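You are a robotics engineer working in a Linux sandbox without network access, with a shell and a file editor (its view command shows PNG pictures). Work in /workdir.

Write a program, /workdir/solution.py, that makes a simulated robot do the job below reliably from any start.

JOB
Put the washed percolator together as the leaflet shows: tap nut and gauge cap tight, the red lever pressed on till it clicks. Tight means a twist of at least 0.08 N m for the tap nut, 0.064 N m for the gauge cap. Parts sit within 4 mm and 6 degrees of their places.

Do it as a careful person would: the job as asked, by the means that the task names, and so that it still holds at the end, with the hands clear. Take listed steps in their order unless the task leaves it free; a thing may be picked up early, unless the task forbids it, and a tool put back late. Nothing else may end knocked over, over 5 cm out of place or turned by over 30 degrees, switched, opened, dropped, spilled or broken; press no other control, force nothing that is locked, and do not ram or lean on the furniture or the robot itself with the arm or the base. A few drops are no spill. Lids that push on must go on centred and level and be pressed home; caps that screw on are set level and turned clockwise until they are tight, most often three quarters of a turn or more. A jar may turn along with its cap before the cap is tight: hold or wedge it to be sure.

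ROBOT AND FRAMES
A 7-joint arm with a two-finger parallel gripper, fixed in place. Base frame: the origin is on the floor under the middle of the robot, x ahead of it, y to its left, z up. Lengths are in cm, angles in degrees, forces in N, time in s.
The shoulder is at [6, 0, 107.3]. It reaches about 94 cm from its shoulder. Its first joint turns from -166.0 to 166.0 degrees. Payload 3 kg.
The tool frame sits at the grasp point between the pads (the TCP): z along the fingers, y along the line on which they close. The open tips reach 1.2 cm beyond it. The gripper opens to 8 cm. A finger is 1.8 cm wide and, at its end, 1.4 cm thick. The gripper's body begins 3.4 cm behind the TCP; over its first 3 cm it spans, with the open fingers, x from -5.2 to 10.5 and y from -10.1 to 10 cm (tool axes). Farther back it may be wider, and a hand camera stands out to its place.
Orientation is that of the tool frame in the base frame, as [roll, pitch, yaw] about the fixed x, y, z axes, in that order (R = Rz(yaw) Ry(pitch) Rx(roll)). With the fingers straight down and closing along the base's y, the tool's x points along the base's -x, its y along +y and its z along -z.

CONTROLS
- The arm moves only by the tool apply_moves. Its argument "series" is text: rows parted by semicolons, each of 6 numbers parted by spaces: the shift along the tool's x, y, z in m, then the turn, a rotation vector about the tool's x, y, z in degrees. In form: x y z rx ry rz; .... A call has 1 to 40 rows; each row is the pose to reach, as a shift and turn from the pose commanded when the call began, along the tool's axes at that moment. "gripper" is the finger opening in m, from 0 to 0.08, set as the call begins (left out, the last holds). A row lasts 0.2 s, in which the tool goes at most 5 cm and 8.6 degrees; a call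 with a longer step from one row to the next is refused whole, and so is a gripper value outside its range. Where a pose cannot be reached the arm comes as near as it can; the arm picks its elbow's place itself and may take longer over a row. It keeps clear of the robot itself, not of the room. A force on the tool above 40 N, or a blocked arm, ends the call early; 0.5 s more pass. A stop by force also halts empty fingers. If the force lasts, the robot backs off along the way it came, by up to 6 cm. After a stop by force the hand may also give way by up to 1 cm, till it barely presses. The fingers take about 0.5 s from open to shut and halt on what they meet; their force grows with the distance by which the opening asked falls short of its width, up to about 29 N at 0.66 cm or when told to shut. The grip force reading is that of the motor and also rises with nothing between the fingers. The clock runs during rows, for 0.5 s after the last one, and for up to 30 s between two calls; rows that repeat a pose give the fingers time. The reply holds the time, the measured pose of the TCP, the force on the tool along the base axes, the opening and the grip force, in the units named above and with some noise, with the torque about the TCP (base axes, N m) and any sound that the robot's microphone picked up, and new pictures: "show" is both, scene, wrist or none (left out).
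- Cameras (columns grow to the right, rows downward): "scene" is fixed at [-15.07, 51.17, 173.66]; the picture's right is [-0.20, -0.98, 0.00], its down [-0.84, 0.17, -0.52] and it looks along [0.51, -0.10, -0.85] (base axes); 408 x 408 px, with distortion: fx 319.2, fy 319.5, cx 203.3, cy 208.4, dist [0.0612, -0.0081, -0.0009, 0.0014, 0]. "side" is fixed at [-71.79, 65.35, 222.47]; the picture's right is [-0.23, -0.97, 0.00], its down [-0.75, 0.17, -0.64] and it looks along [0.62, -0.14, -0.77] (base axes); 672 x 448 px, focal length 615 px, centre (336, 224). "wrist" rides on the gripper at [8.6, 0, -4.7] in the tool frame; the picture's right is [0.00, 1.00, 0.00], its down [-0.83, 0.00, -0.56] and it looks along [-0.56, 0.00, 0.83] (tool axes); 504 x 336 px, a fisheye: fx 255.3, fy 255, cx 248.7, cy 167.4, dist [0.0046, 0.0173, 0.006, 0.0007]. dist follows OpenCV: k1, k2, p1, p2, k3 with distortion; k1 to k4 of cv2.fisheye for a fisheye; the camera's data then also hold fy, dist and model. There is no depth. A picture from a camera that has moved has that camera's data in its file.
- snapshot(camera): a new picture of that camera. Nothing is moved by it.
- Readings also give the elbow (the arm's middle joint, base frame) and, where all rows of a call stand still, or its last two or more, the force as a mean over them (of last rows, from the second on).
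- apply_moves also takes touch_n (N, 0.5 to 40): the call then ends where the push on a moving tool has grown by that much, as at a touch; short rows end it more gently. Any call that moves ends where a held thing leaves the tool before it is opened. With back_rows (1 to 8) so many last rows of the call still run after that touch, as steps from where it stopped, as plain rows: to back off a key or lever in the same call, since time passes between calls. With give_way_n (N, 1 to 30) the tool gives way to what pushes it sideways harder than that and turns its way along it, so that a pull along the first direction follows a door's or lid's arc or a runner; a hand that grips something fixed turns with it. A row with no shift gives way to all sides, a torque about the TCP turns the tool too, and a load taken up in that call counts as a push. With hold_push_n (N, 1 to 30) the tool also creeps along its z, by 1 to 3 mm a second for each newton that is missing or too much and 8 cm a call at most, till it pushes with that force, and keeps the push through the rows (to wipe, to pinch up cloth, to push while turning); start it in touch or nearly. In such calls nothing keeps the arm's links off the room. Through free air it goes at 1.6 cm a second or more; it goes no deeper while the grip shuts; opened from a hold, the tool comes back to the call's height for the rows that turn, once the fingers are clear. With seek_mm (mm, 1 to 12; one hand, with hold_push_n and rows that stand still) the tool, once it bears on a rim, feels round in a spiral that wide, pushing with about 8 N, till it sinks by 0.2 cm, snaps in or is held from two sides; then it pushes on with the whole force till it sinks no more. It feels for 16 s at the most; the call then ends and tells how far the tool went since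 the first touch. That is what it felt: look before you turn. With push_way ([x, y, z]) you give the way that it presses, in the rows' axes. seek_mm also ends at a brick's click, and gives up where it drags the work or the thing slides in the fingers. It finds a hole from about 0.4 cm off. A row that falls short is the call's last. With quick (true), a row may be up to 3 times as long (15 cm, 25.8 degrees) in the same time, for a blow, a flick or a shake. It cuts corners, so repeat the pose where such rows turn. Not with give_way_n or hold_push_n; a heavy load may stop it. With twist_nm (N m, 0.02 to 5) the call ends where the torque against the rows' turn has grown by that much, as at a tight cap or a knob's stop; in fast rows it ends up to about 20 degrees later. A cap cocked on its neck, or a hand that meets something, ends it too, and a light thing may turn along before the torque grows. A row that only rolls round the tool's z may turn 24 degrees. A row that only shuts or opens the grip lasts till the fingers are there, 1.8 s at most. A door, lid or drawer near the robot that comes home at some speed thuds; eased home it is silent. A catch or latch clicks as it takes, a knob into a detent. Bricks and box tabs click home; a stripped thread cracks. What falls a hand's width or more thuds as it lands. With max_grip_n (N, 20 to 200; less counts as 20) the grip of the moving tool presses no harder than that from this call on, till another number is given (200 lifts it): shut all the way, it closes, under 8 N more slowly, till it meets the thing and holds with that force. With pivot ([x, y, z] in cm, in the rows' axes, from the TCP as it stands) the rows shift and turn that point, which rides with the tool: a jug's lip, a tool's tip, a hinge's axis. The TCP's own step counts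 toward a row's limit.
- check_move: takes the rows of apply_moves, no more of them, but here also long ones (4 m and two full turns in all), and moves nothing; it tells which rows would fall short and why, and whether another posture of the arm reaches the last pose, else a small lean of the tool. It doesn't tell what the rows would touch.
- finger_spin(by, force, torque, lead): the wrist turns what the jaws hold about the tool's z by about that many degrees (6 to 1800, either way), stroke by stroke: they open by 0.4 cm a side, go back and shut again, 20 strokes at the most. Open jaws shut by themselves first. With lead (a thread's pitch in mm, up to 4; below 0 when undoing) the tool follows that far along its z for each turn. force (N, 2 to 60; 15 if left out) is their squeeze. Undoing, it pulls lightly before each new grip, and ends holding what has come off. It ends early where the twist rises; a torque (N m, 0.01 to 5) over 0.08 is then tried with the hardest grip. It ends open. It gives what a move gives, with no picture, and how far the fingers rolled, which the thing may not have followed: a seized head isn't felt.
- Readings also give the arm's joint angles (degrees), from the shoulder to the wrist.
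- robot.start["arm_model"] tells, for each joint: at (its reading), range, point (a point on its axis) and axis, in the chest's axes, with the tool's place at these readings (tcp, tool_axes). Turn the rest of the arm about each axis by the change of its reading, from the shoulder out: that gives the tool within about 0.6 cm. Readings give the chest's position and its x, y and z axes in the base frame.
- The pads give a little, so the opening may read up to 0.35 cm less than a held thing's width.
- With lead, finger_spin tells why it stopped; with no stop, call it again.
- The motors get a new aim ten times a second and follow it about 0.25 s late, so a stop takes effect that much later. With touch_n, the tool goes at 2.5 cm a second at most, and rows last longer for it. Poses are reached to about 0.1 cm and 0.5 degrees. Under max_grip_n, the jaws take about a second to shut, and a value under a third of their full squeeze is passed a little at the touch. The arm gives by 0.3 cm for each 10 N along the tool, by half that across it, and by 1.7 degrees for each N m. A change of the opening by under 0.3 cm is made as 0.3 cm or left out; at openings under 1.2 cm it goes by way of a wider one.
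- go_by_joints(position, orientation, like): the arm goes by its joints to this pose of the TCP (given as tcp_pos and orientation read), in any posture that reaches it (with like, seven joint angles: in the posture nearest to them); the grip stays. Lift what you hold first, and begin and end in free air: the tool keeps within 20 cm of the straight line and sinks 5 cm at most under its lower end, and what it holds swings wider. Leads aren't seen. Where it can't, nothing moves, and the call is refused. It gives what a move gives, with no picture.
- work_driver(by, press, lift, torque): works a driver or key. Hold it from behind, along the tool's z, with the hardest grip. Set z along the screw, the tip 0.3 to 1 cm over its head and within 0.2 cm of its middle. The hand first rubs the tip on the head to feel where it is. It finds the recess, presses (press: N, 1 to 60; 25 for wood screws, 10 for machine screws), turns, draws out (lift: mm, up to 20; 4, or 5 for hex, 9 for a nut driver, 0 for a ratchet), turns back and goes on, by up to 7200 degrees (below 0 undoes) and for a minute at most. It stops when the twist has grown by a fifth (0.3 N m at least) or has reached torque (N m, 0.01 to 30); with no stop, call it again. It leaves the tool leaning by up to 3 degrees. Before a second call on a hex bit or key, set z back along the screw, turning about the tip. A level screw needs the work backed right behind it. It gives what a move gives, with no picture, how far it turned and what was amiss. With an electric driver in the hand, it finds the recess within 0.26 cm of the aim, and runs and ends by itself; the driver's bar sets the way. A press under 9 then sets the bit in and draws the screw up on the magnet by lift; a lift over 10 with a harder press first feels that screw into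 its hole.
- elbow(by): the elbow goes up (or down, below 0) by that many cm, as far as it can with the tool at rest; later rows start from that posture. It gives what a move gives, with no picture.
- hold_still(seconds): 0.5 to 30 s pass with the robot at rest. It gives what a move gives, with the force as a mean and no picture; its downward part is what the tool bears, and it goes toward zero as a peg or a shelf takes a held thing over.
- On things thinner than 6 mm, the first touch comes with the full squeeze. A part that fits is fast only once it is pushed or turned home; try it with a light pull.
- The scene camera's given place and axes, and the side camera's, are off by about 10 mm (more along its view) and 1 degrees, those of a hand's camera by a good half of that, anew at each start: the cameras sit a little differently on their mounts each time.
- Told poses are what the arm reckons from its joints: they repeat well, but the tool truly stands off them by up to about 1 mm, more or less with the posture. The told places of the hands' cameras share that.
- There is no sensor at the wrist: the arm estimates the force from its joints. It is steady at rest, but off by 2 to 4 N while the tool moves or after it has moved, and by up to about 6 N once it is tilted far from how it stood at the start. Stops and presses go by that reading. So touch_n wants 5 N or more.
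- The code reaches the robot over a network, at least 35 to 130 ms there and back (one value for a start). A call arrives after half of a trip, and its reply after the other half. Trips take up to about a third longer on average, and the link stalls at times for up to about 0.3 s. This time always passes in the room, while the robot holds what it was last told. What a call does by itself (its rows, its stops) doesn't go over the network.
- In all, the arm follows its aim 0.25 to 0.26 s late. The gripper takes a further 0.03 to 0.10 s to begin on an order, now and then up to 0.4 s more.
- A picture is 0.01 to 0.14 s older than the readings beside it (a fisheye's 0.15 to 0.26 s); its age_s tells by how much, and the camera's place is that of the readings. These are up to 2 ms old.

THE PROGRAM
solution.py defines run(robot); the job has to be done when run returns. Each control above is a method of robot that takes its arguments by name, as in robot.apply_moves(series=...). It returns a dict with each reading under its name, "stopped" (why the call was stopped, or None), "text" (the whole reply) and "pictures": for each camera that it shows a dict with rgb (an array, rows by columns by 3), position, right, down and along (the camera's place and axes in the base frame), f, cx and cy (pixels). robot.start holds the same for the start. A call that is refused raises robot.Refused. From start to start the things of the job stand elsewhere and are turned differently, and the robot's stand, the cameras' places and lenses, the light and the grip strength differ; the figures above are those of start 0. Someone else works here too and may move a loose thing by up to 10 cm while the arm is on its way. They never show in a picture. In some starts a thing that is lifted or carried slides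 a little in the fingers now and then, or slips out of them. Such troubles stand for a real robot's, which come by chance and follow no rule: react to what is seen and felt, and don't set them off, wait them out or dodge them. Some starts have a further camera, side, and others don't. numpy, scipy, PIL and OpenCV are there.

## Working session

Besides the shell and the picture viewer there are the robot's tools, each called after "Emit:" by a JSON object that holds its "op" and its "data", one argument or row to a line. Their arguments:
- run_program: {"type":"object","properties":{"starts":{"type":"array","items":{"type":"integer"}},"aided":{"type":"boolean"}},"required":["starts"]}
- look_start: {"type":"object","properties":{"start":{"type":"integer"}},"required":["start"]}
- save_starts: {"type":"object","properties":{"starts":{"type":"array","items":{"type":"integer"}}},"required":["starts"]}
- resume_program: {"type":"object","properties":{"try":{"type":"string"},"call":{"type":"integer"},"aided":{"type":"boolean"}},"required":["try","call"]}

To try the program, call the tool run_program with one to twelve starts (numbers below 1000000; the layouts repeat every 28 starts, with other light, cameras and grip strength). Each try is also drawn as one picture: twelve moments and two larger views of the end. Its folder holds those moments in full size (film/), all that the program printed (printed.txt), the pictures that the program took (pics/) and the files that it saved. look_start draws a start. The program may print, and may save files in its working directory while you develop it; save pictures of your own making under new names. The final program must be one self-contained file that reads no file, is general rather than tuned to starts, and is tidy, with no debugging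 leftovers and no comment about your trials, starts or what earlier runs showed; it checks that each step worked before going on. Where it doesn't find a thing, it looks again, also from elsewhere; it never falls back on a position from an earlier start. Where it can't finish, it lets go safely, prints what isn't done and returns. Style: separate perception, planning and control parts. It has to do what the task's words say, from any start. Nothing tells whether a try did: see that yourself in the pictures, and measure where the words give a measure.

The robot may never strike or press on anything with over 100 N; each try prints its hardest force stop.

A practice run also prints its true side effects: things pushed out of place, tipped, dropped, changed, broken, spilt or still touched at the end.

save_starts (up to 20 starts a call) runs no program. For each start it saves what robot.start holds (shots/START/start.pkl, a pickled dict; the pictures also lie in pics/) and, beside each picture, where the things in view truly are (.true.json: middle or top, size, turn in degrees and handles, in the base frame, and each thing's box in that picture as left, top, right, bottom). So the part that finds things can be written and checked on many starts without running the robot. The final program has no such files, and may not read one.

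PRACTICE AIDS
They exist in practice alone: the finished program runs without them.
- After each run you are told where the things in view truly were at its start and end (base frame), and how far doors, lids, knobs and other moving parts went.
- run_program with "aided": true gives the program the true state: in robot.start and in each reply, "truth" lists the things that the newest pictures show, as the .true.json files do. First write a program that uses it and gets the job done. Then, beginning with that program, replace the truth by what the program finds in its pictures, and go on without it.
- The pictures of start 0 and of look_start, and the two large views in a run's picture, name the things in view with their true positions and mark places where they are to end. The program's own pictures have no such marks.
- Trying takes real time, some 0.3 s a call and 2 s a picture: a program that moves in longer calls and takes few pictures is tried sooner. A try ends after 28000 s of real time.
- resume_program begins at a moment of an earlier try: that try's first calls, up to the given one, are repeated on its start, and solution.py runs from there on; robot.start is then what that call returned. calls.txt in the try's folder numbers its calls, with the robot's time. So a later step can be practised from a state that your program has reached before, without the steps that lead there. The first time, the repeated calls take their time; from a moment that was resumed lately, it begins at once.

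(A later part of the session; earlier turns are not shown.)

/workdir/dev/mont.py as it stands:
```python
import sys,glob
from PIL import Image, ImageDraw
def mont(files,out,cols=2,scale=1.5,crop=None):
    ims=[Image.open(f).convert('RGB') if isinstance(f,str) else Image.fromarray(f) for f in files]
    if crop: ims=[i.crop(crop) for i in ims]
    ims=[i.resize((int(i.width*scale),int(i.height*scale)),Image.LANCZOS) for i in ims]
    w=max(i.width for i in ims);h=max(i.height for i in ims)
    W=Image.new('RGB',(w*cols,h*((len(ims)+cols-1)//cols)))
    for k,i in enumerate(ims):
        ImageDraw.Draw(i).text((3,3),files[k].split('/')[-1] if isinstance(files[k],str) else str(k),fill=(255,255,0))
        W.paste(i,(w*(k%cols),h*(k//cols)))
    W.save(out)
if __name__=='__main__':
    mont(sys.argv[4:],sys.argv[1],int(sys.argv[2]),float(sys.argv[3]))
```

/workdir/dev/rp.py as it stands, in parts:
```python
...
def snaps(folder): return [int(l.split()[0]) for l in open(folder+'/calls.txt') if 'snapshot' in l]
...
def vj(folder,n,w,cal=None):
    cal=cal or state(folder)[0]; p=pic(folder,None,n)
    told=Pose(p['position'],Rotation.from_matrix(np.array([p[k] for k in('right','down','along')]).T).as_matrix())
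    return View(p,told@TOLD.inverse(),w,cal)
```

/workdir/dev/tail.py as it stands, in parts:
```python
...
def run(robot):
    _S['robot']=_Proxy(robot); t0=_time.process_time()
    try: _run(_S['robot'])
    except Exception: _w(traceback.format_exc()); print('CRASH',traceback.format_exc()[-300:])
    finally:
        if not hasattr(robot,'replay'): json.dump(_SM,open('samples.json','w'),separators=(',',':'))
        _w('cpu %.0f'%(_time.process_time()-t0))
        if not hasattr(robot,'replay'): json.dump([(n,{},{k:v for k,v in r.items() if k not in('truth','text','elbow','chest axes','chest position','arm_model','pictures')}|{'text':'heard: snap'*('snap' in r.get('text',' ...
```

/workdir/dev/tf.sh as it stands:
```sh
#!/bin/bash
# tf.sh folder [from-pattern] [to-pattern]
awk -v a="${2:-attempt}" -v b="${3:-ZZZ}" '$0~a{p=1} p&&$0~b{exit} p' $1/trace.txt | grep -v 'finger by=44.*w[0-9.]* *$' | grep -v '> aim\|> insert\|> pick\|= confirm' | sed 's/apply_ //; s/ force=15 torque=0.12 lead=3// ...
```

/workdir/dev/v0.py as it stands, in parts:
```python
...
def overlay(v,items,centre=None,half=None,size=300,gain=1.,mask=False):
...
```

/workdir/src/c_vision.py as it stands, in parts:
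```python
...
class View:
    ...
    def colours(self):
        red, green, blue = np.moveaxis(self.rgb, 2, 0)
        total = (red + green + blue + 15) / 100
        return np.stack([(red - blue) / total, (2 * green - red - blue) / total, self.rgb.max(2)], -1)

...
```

Emit:
{"op": "run_program", "data": {
  "starts": [4,5,6,7,16,19,24,27],
  "aided": true
}}

```text
start 4: the program ran to its end; ended at 845 s after 346 calls; force stops 0; side effects: none; picture: runs/019_start4/film.png
truly, at the start (base frame, cm): percolator middle [44.5, 41.0, 86.3], turned -45.0 degrees; tap plunger middle [11.3, 48.0, 76.5], turned 149.0 degrees; sight tube middle [56.3, 15.2, 83.1], turned -35.0 degrees; pump stem middle [79.6, 22.6, 82.4], turned 67.0 degrees; filter basket middle [68.9, 28.1, 77.3], turned -35.0 degrees; spreader plate middle [69.0, 9.4, 75.8], turned -35.0 degrees; percolator lid middle [25.7, 64.6, 77.4], turned -45.0 degrees; tap nut middle [8.9, 58.1, 75.7], turned -42.0 degrees; tap lever middle [3.7, 63.7, 75.7], turned 135.0 degrees; gauge cap middle [19.1, 49.2, 76.3], turned 128.0 degrees; blue parts tray middle [22.3, 61.2, 74.5], turned -45.0 degrees
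truly, at the end (base frame, cm): percolator middle [44.5, 40.9, 86.3], turned -45.0 degrees; tap plunger middle [35.3, 31.5, 85.8], turned 164.0 degrees; sight tube middle [47.6, 30.4, 91.9], turned -6.0 degrees; pump stem middle [47.5, 43.9, 89.6], turned -171.0 degrees; filter basket middle [47.5, 44.0, 91.7], turned 26.0 degrees; spreader plate middle [47.4, 43.9, 95.2], turned 26.0 degrees; percolator lid middle [47.5, 44.0, 100.4], turned 31.0 degrees; tap nut middle [35.2, 31.5, 86.1], turned 43.0 degrees; tap lever middle [35.3, 31.5, 89.4], turned -45.0 degrees; gauge cap middle [47.6, 30.4, 99.2], turned 100.0 degrees

start 5: the program ran to its end; ended at 855 s after 353 calls; force stops 0; side effects: pc lever on the floor; picture: runs/019_start5/film.png
truly, at the start (base frame, cm): percolator middle [47.2, 36.4, 86.3], turned -45.0 degrees; tap plunger middle [5.0, 54.1, 76.4], turned -35.0 degrees; sight tube middle [55.2, 14.1, 83.1], turned -45.0 degrees; pump stem middle [86.4, 32.1, 81.6], turned -42.0 degrees; filter basket middle [69.9, 24.6, 77.3], turned -45.0 degrees; spreader plate middle [66.6, 6.2, 75.8], turned -45.0 degrees; percolator lid middle [29.2, 61.0, 77.4], turned -45.0 degrees; tap nut middle [15.3, 52.3, 75.7], turned -45.0 degrees; tap lever middle [8.1, 58.3, 76.1], turned -45.0 degrees; gauge cap middle [26.4, 41.9, 76.3], turned -64.0 degrees; blue parts tray middle [25.8, 57.6, 74.5], turned -45.0 degrees
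truly, at the end (base frame, cm): percolator middle [46.9, 35.8, 86.3], turned -48.0 degrees; tap plunger middle [37.1, 27.0, 85.9], turned -58.0 degrees; sight tube middle [49.5, 25.2, 91.9], turned -32.0 degrees; pump stem middle [50.0, 38.7, 89.6], turned -28.0 degrees; filter basket middle [50.0, 38.7, 91.7], turned -60.0 degrees; spreader plate middle [50.0, 38.8, 95.2], turned 0.0 degrees; percolator lid middle [49.9, 38.7, 100.4], turned -60.0 degrees; tap nut middle [37.1, 26.9, 86.1], turned 37.0 degrees; tap lever middle [28.2, 6.8, 0.9], turned 66.0 degrees; gauge cap middle [49.4, 25.2, 99.2], turned -111.0 degrees

start 6: the program ran to its end; ended at 604 s after 256 calls; force stops 0; side effects: none; picture: runs/019_start6/film.png
truly, at the start (base frame, cm): percolator middle [40.7, 37.3, 86.3], turned -43.0 degrees; tap plunger middle [2.7, 56.0, 77.2], turned -37.0 degrees; sight tube middle [48.1, 14.1, 83.1], turned -45.0 degrees; pump stem middle [68.4, 37.7, 81.6], turned -116.0 degrees; filter basket middle [62.8, 24.6, 77.3], turned -45.0 degrees; spreader plate middle [59.5, 6.2, 75.8], turned -45.0 degrees; percolator lid middle [20.4, 62.6, 77.4], turned -37.0 degrees; tap nut middle [5.9, 50.6, 75.7], turned -108.0 degrees; tap lever middle [13.3, 45.5, 75.8], turned 106.0 degrees; gauge cap middle [13.0, 36.5, 75.5], turned 138.0 degrees; blue parts tray middle [17.5, 58.8, 74.5], turned -37.0 degrees
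truly, at the end (base frame, cm): percolator middle [40.7, 37.2, 86.3], turned -43.0 degrees; tap plunger middle [31.8, 27.5, 85.8], turned -20.0 degrees; sight tube middle [44.2, 26.9, 91.9], turned -12.0 degrees; pump stem middle [68.4, 37.7, 81.6], turned -116.0 degrees; filter basket middle [62.8, 24.6, 77.3], turned -45.0 degrees; spreader plate middle [59.5, 6.2, 75.8], turned -45.0 degrees; percolator lid middle [20.4, 62.6, 77.4], turned -37.0 degrees; tap nut middle [31.8, 27.5, 86.1], turned -20.0 degrees; tap lever middle [31.8, 27.5, 89.4], turned -42.0 degrees; gauge cap middle [13.0, 36.5, 75.5], turned 138.0 degrees; blue parts tray middle [17.5, 58.8, 74.5], turned -37.0 degrees
no way to take the gauge cap

start 7: the program ran to its end; ended at 824 s after 342 calls; force stops 0; side effects: none; picture: runs/019_start7/film.png
truly, at the start (base frame, cm): percolator middle [44.5, 33.9, 86.3], turned -45.0 degrees; tap plunger middle [5.1, 47.2, 76.4], turned 10.0 degrees; sight tube middle [53.8, 11.4, 83.1], turned -45.0 degrees; pump stem middle [79.2, 10.0, 82.4], turned 71.0 degrees; filter basket middle [68.4, 21.9, 77.3], turned -45.0 degrees; spreader plate middle [65.3, 3.5, 75.8], turned -45.0 degrees; percolator lid middle [22.1, 60.4, 77.4], turned 41.0 degrees; tap nut middle [8.1, 53.3, 75.7], turned -55.0 degrees; tap lever middle [11.1, 46.8, 75.7], turned 1.0 degrees; gauge cap middle [15.7, 42.3, 76.3], turned -55.0 degrees; teal parts tray middle [66.9, 12.5, 75.9], turned -45.0 degrees
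truly, at the end (base frame, cm): percolator middle [44.4, 33.7, 86.3], turned -45.0 degrees; tap plunger middle [35.0, 24.4, 85.8], turned 26.0 degrees; sight tube middle [47.4, 23.3, 91.9], turned -60.0 degrees; pump stem middle [47.4, 36.8, 89.6], turned 161.0 degrees; filter basket middle [47.5, 36.8, 91.7], turned 0.0 degrees; spreader plate middle [47.4, 36.8, 95.2], turned 0.0 degrees; percolator lid middle [47.4, 36.9, 100.4], turned -4.0 degrees; tap nut middle [35.1, 24.5, 86.1], turned 29.0 degrees; tap lever middle [35.0, 24.4, 89.4], turned -45.0 degrees; gauge cap middle [47.4, 23.3, 99.2], turned 6.0 degrees

start 16: the program ran to its end; ended at 924 s after 375 calls; force stops 0; side effects: none; picture: runs/019_start16/film.png
truly, at the start (base frame, cm): percolator middle [51.6, 33.9, 86.3], turned -45.0 degrees; tap plunger middle [7.6, 53.2, 76.4], turned -178.0 degrees; sight tube middle [58.7, 10.6, 83.1], turned -45.0 degrees; pump stem middle [85.6, 42.1, 81.6], turned 99.0 degrees; filter basket middle [73.4, 21.1, 77.3], turned -45.0 degrees; spreader plate middle [70.1, 2.7, 75.8], turned -45.0 degrees; percolator lid middle [32.7, 57.5, 77.4], turned -45.0 degrees; tap nut middle [15.3, 52.1, 75.7], turned -28.0 degrees; tap lever middle [25.0, 46.7, 75.8], turned 57.0 degrees; gauge cap middle [26.9, 37.2, 76.3], turned -146.0 degrees
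truly, at the end (base frame, cm): percolator middle [51.5, 33.7, 86.3], turned -45.0 degrees; tap plunger middle [42.1, 24.5, 85.8], turned -163.0 degrees; sight tube middle [54.5, 23.3, 91.9], turned 0.0 degrees; pump stem middle [54.5, 36.8, 89.6], turned 174.0 degrees; filter basket middle [54.6, 36.8, 91.7], turned 0.0 degrees; spreader plate middle [54.5, 36.7, 95.2], turned 15.0 degrees; percolator lid middle [54.5, 36.8, 100.4], turned -75.0 degrees; tap nut middle [42.1, 24.5, 86.1], turned 12.0 degrees; tap lever middle [42.1, 24.5, 89.4], turned -45.0 degrees; gauge cap middle [54.5, 23.3, 99.2], turned -175.0 degrees

start 19: the program ran to its end; ended at 963 s after 417 calls; force stops 0; side effects: pc lever on the floor; picture: runs/019_start19/film.png
truly, at the start (base frame, cm): percolator middle [70.4, -7.5, 86.3], turned -90.0 degrees; tap plunger middle [55.2, 41.1, 75.0], turned -20.0 degrees; sight tube middle [62.8, -30.9, 83.1], turned -98.0 degrees; pump stem middle [83.6, -48.8, 82.4], turned -118.0 degrees; filter basket middle [80.0, -36.4, 77.3], turned -98.0 degrees; spreader plate middle [63.3, -44.8, 75.8], turned -98.0 degrees; percolator lid middle [75.3, 26.1, 77.5], turned 67.0 degrees; tap nut middle [55.8, 28.6, 75.7], turned 7.0 degrees; tap lever middle [50.5, 13.6, 74.9], turned -153.0 degrees; gauge cap middle [58.5, 22.0, 76.3], turned 44.0 degrees; blue parts tray middle [69.0, 22.5, 74.5], turned -90.0 degrees
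truly, at the end (base frame, cm): percolator middle [70.3, -7.5, 86.3], turned -90.0 degrees; tap plunger middle [57.2, -7.6, 85.9], turned -11.0 degrees; sight tube middle [65.1, -17.1, 91.9], turned -68.0 degrees; pump stem middle [74.6, -7.5, 89.6], turned 34.0 degrees; filter basket middle [74.6, -7.5, 91.7], turned -53.0 degrees; spreader plate middle [74.6, -7.4, 95.2], turned -49.0 degrees; percolator lid middle [74.6, -7.6, 100.4], turned 143.0 degrees; tap nut middle [57.2, -7.6, 86.1], turned 102.0 degrees; tap lever middle [71.0, 3.6, 0.9], turned -115.0 degrees; gauge cap middle [65.1, -17.1, 99.2], turned 2.0 degrees

start 24: the program ran to its end; ended at 790 s after 337 calls; force stops 1, the hardest at 40 N; side effects: none; picture: runs/019_start24/film.png
truly, at the start (base frame, cm): percolator middle [41.0, 44.5, 86.3], turned -45.0 degrees; tap plunger middle [0.1, 67.0, 77.2], turned -47.0 degrees; sight tube middle [52.5, 16.7, 83.1], turned -35.0 degrees; pump stem middle [78.6, 23.5, 82.4], turned -35.0 degrees; filter basket middle [65.1, 29.6, 77.3], turned -35.0 degrees; spreader plate middle [65.1, 10.9, 75.8], turned -35.0 degrees; percolator lid middle [18.6, 70.8, 77.4], turned -47.0 degrees; tap nut middle [4.4, 62.5, 75.7], turned -47.0 degrees; tap lever middle [9.1, 57.4, 77.1], turned -47.0 degrees; gauge cap middle [13.4, 55.6, 76.3], turned -73.0 degrees; teal parts tray middle [65.2, 20.0, 75.9], turned -35.0 degrees
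truly, at the end (base frame, cm): percolator middle [40.9, 44.4, 86.3], turned -45.0 degrees; tap plunger middle [31.6, 35.2, 85.8], turned -18.0 degrees; sight tube middle [44.0, 33.9, 91.9], turned 9.0 degrees; pump stem middle [43.9, 47.4, 89.6], turned 85.0 degrees; filter basket middle [43.9, 47.4, 91.7], turned -35.0 degrees; spreader plate middle [44.0, 47.4, 95.2], turned 55.0 degrees; percolator lid middle [43.9, 47.5, 100.4], turned 13.0 degrees; tap nut middle [31.6, 35.1, 86.1], turned 23.0 degrees; tap lever middle [31.6, 35.2, 89.4], turned -45.0 degrees; gauge cap middle [43.9, 33.9, 99.2], turned -101.0 degrees

start 27: the program ran to its end; ended at 802 s after 329 calls; force stops 0; side effects: none; picture: runs/019_start27/film.png
truly, at the start (base frame, cm): percolator middle [48.0, 44.5, 86.3], turned -45.0 degrees; tap plunger middle [17.8, 48.2, 76.4], turned 56.0 degrees; sight tube middle [55.6, 20.4, 83.1], turned -46.0 degrees; pump stem middle [78.5, 49.3, 81.6], turned -20.0 degrees; filter basket middle [70.5, 30.6, 77.3], turned -46.0 degrees; spreader plate middle [66.9, 12.3, 75.8], turned -46.0 degrees; percolator lid middle [29.8, 69.3, 77.4], turned -41.0 degrees; tap nut middle [15.3, 59.4, 75.7], turned -45.0 degrees; tap lever middle [18.9, 54.6, 75.8], turned 140.0 degrees; gauge cap middle [23.1, 51.2, 76.3], turned 58.0 degrees
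truly, at the end (base frame, cm): percolator middle [48.0, 44.3, 86.3], turned -45.0 degrees; tap plunger middle [38.6, 35.0, 85.8], turned 116.0 degrees; sight tube middle [51.0, 33.9, 91.9], turned 89.0 degrees; pump stem middle [51.1, 47.4, 89.6], turned -34.0 degrees; filter basket middle [51.1, 47.4, 91.7], turned -1.0 degrees; spreader plate middle [51.1, 47.4, 95.2], turned 29.0 degrees; percolator lid middle [51.1, 47.5, 100.4], turned 34.0 degrees; tap nut middle [38.6, 35.0, 86.1], turned 40.0 degrees; tap lever middle [38.6, 35.0, 89.4], turned -45.0 degrees; gauge cap middle [51.0, 33.9, 99.2], turned 45.0 degrees
```

```bash
cd /workdir && ls runs/019_start5 | xargs; grep -n '!! attempt\|heard\|REFUSED\|40 N\|blocked' runs/019_*/trace.txt | sed 's/runs.019_//; s/.trace.txt//; s/; the commanded pose is//' | cut -c1-150; for s in 5 19; do dev/tf.sh runs/019_start$s 'attempt tap lever' 'attempt sight' | tail -13; done; dev/tf.sh runs/019_start6 'attempt gauge' | head -8
```

```text
calls.txt film film.png pics printed.txt solution.py state.json trace.txt
start16:110:  #181 453s apply_ touch_n=30 [17.79 0.05 16.43] F [-8 -8 23] w1.95  heard: snap
start16:160: !! attempt no way to take the pump stem
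start19:122: #207 501s apply_ gripper=0.0355 [18.50 0.14 17.85] F [-1 -1 1] w3.56  heard: thud
start19:123: #208 503s apply_ [18.47 0.04 21.41] F [-0 0 0] w3.56  heard: thud
start19:190: !! attempt a part slipped out of the fingers
start24:75: !! attempt the fingers met something on the way to the tap lever
start24:86: !! attempt the fingers met something on the way to the tap lever
start24:88: #140 363s apply_ gripper=0.0494 [17.55 -31.67 5.19] F [-0 1 -2] w4.93 stopped in row 1: the force on the tool passed its limit at 40 N (th
start24:104:  #163 396s apply_ touch_n=30 [17.64 -0.08 16.35] F [-5 -6 19] w1.96  heard: snap
start27:95:  #159 405s apply_ touch_n=30 [17.56 0.05 16.59] F [-5 -7 22] w1.94  heard: snap
start4:107:  #175 452s apply_ touch_n=30 [17.36 0.04 16.66] F [-1 1 7] w1.95 TOUCH heard: snap
start5:146:  #241 603s finger by=720 force=15 torque=0.12 lead=3 [9.98 9.88 26.34] F [1 -0 2] w4.55  heard: thud, thud
start6:94:  #155 407s apply_ touch_n=30 [17.96 0.04 16.34] F [-4 -4 21] w1.94  heard: snap
start6:128: !! attempt no way to take the gauge cap
start6:143: !! attempt no way to take the gauge cap
start6:158: !! attempt no way to take the gauge cap
start6:173: !! attempt no way to take the gauge cap
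start6:188: !! attempt no way to take the gauge cap
start7:108:  #174 438s apply_ touch_n=30 [17.32 0.01 16.61] F [1 1 5] w1.95 TOUCH heard: snap
#165 425s g=0.0388 [9.60 -39.45 11.88] F [0 -1 0] w3.85 
#171 432s t=8 [9.39 -39.59 4.45] F [-1 -0 2] w3.85 
#172 433s g=0 [9.44 -39.62 4.45] F [0 0 1] w1.96 
= sight_held q0.88 [-0.32 0.01 3.93] lean -6.3 side -0.0 was [0.00 0.00 3.53] lean 0.1 side 0.0
#176 442s go_by_ [18.25 -0.03 28.17] F [1 1 -0] w1.96 
= sight_held q0.90 [-0.31 0.01 3.92] lean -6.4 side -0.1 was [-0.32 0.01 3.93] lean -6.3 side -0.0
= seat_shift [-0.01 0.00 0.00]
#183 450s t=8 [18.16 0.02 17.83] F [-0 -1 5] w1.96 
> press tap lever #183
#184 452s t=30 [18.16 0.04 17.82] F [-1 -3 6] w1.96 TOUCH
#185 454s g=0.0356 [18.19 0.04 17.83] F [1 0 1] w3.55 
= follow_pot [0.01 0.00 0.00] t0.0 y0
= search_seat tap lever 2v q0.32 [17.77 -0.07 13.73] t0.6 y180 truth [19.2 -0.0] z13.2 t42
#189 465s g=0.0388 [11.55 -23.33 11.26] F [-0 0 -0] w3.93 
#194 477s t=8 [11.46 -22.48 4.46] F [-0 -0 2] w3.93 
#195 478s g=0 [11.42 -22.46 4.47] F [0 0 0] w1.95 
= sight_held q0.73 [-0.01 0.09 3.51] lean -0.1 side -0.2 was [0.00 -0.00 3.50] lean -0.2 side 0.0
= sight_held q0.90 [-0.43 0.09 4.08] lean -5.9 side -0.2 was [-0.01 0.09 3.51] lean -0.1 side -0.2
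= seat_shift [-0.03 -0.02 0.00]
#205 497s t=8 [18.38 0.04 17.87] F [-0 0 4] w1.95 
> press tap lever #205
#206 499s t=30 [18.48 0.14 17.83] F [-2 1 12] w1.95 TOUCH
#207 501s g=0.0355 [18.50 0.14 17.85] F [-1 -1 1] w3.56  heard: thud
#208 503s [18.47 0.04 21.41] F [-0 0 0] w3.56  heard: thud
= follow_pot none
= search_seat tap lever 2v q0.06 [17.78 0.32 14.45] t0.2 y1 truth [3.7 -10.9] z-74.5 t100
> attempt gauge cap #188
= search gauge cap 2v q0.63 [21.89 -20.03 1.68] t93.7 y-1 truth [23.5 -20.0] z-0.3 t90
= hollowness 0.57
#196 492s go_by_ [26.01 -19.56 10.97] F [0 1 -1] w2.70 
= hollowness 0.05
= plan_transfer none
> rearrange gauge cap #198
= tray_spots 0
```

```bash
cd /workdir && sed -i "s/if not hasattr(robot,'replay'):/if getattr(robot,'replay',None) is not True:/" dev/tail.py; dev/tf.sh runs/019_start24 'attempt tap lever' 'attempt sight' | head -24; dev/tf.sh runs/019_start16 'attempt pump' 'attempt filter' | grep -v 'sight_held\|^#' ; grep -h tray_spots runs/019_*/trace.txt | xargs; grep -h sight_held runs/019_*/trace.txt | awk '{gsub(/[\[\]]/,""); dx=$4-$12; dz=$6-$14; dl=$8-$16; if (dx*dx+dz*dz>0.02 || dl*dl>2.5) print $3,$4,$6,$8,"was",$12,$14,$16}'
```

```text
> attempt tap lever #115
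= search tap lever 2v q0.80 [17.59 -31.67 0.93] t0.1 y175 truth [17.6 -31.7] z0.8 t0
= plan_transfer 1.0 [17.59 -31.68 4.43] t180.0 y173 0.2 [17.47 -0.00 17.30] t180.0 y173
#120 336s g=0.0388 [16.97 -31.88 10.53] F [-0 0 -2] w3.83 
#126 344s t=8 [17.43 -31.67 5.16] F [-2 1 1] w3.85 TOUCH
!! pick the fingers met something on the way to the tap lever
!! attempt the fingers met something on the way to the tap lever
> recover  #126
#127 344s g=0.0485 [17.44 -31.67 5.16] F [-0 2 -1] w4.84 
> attempt tap lever #128
= search tap lever 2v q0.79 [17.56 -31.68 0.88] t0.1 y176 truth [17.6 -31.7] z0.8 t0
= plan_transfer 1.1 [17.56 -31.69 4.38] t180.0 y173 0.2 [17.47 -0.00 17.30] t180.0 y173
#133 354s g=0.0388 [17.03 -31.88 10.58] F [-0 0 -2] w3.94 
#139 362s t=8 [17.55 -31.65 5.15] F [-2 0 1] w3.94 TOUCH
!! pick the fingers met something on the way to the tap lever
!! attempt the fingers met something on the way to the tap lever
> recover  #139
#140 363s g=0.0494 [17.55 -31.67 5.19] F [-0 1 -2] w4.93 stopped in row 1: the force on the tool passed its limit at 40 N (the 
> attempt tap lever #141
= search tap lever 2v q0.80 [17.59 -31.69 0.88] t0.2 y177 truth [17.6 -31.7] z0.8 t0
= plan_transfer 1.1 [17.58 -31.70 4.38] t180.0 y173 0.2 [17.47 -0.00 17.30] t180.0 y173
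#146 373s g=0.0388 [16.89 -31.93 10.42] F [-1 1 -1] w3.94 
#152 380s t=8 [17.46 -31.63 4.25] F [-2 0 -1] w3.94 
#153 381s g=0 [17.47 -31.62 4.25] F [-2 1 -1] w1.96 
> attempt pump stem #243
= search pump stem 2v q0.62 [-25.78 18.29 -0.02] t0.1 y135 truth [-25.7 18.3] z0.0 t0
= plan_transfer none
> rearrange pump stem #247
= tray_spots 8
= plan_transfer none
!! rearrange no way to take the pump stem
!! attempt no way to take the pump stem
> recover  #251
> attempt pump stem #253
= search pump stem 2v q0.61 [-25.76 18.22 0.07] t0.1 y135 truth [-25.7 18.3] z0.0 t0
= plan_transfer none
> rearrange pump stem #257
= tray_spots 8
= plan_transfer 9.5 [-25.44 18.27 15.11] t142.9 y-165 0.4 [15.03 -37.15 15.85] t143.0 y-45
= search pump stem 2v q0.77 [15.25 -37.45 0.82] t0.1 y135 truth [15.3 -37.3] z0.8 t0
= plan_transfer 0.3 [15.29 -37.44 15.22] t179.9 y-160 0.3 [-0.00 0.00 22.50] t180.0 y-87
= follow_pot [0.02 -0.03 -0.00] t0.0 y-0
= search_seat pump stem 2v q0.76 [-0.01 0.04 7.99] t0.3 y75 truth [0.0 0.0] z8.0 t0
= tray_spots 8 = tray_spots 8 = tray_spots 8 = tray_spots 8 = tray_spots 8 = tray_spots 8 = tray_spots 8 = tray_spots 8 = tray_spots 8 = tray_spots 8 = tray_spots 8 = tray_spots 8 = tray_spots 8 = tray_spots 8 = tray_spots 0 = tray_spots 0 = tray_spots 0 = tray_spots 0 = tray_spots 0 = tray_spots 8 = tray_spots 8
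q0.90 -0.02 3.60 -3.9 was 0.01 3.44 -0.2
q0.82 2.32 3.53 -45.7 was 2.50 3.39 -45.1
q0.90 -0.43 4.08 -5.9 was -0.01 3.51 -0.1
q0.74 -0.15 2.35 2.1 was -0.00 2.41 0.0
q0.93 -0.01 3.49 -4.1 was 0.09 3.37 -0.4
q0.62 -1.12 4.71 14.0 was -1.24 4.63 14.8
q0.54 -0.61 0.87 67.1 was -0.74 0.45 83.1
q0.88 -0.32 3.93 -6.3 was 0.00 3.53 0.1
q0.75 -0.13 2.36 2.1 was -0.01 2.43 0.0
q0.97 -0.17 3.67 -3.6 was -0.07 3.50 0.1
q0.86 -0.12 16.02 0.4 was 0.03 16.03 -0.1
q0.89 -0.18 1.54 -0.1 was 0.02 1.53 -0.1
q0.63 0.15 0.46 -116.7 was 0.79 0.32 -98.7
q0.74 -1.23 5.03 13.9 was -1.19 4.67 14.2
q0.72 -0.01 2.23 0.1 was -0.04 1.82 0.1
```

```bash
cd /workdir && cat > dev/l3.py <<'E'
exec(open('/workdir/dev/rp.py').read())
from mont import mont
ims=[]
for f,ns in (('runs/019_start6',(200,202)),('runs/019_start24',(116,118,121)),('runs/019_start5',(174,))):
    S=snaps(f); ns=[min(S,key=lambda k:abs(k-n)) for n in ns]
    for n in ns:
        v=vj(f,n,3); ims.append(overlay(v,[],size=280))
        if '6' in f[-1]: print(v.colours[150:220:30,100:400:60].round(0).reshape(-1,3).tolist())
mont(ims,'view/a.png',3,1)
E
timeout 550 python3 dev/l3.py
```

```text
[[12.0, 1.0, 117.0], [13.0, 1.0, 93.0], [14.0, 1.0, 69.0], [8.0, -0.0, 117.0], [6.0, -0.0, 136.0], [10.0, 0.0, 136.0], [11.0, 0.0, 126.0], [11.0, 1.0, 100.0], [9.0, -0.0, 114.0], [5.0, -0.0, 139.0], [10.0, 0.0, 131.0], [11.0, 0.0, 123.0], [-16.0, -3.0, 86.0], [-14.0, -2.0, 136.0], [-8.0, -2.0, 173.0]]
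[[9.0, -0.0, 120.0], [-17.0, -3.0, 91.0], [12.0, -0.0, 38.0], [12.0, 0.0, 82.0], [1.0, -0.0, 133.0], [-13.0, -2.0, 152.0], [-13.0, -2.0, 153.0], [6.0, -0.0, 57.0], [4.0, 1.0, 33.0], [1.0, -0.0, 128.0], [-13.0, -2.0, 166.0], [-12.0, -2.0, 171.0], [8.0, -0.0, 111.0], [8.0, -0.0, 165.0], [1.0, -0.0, 126.0]]
```

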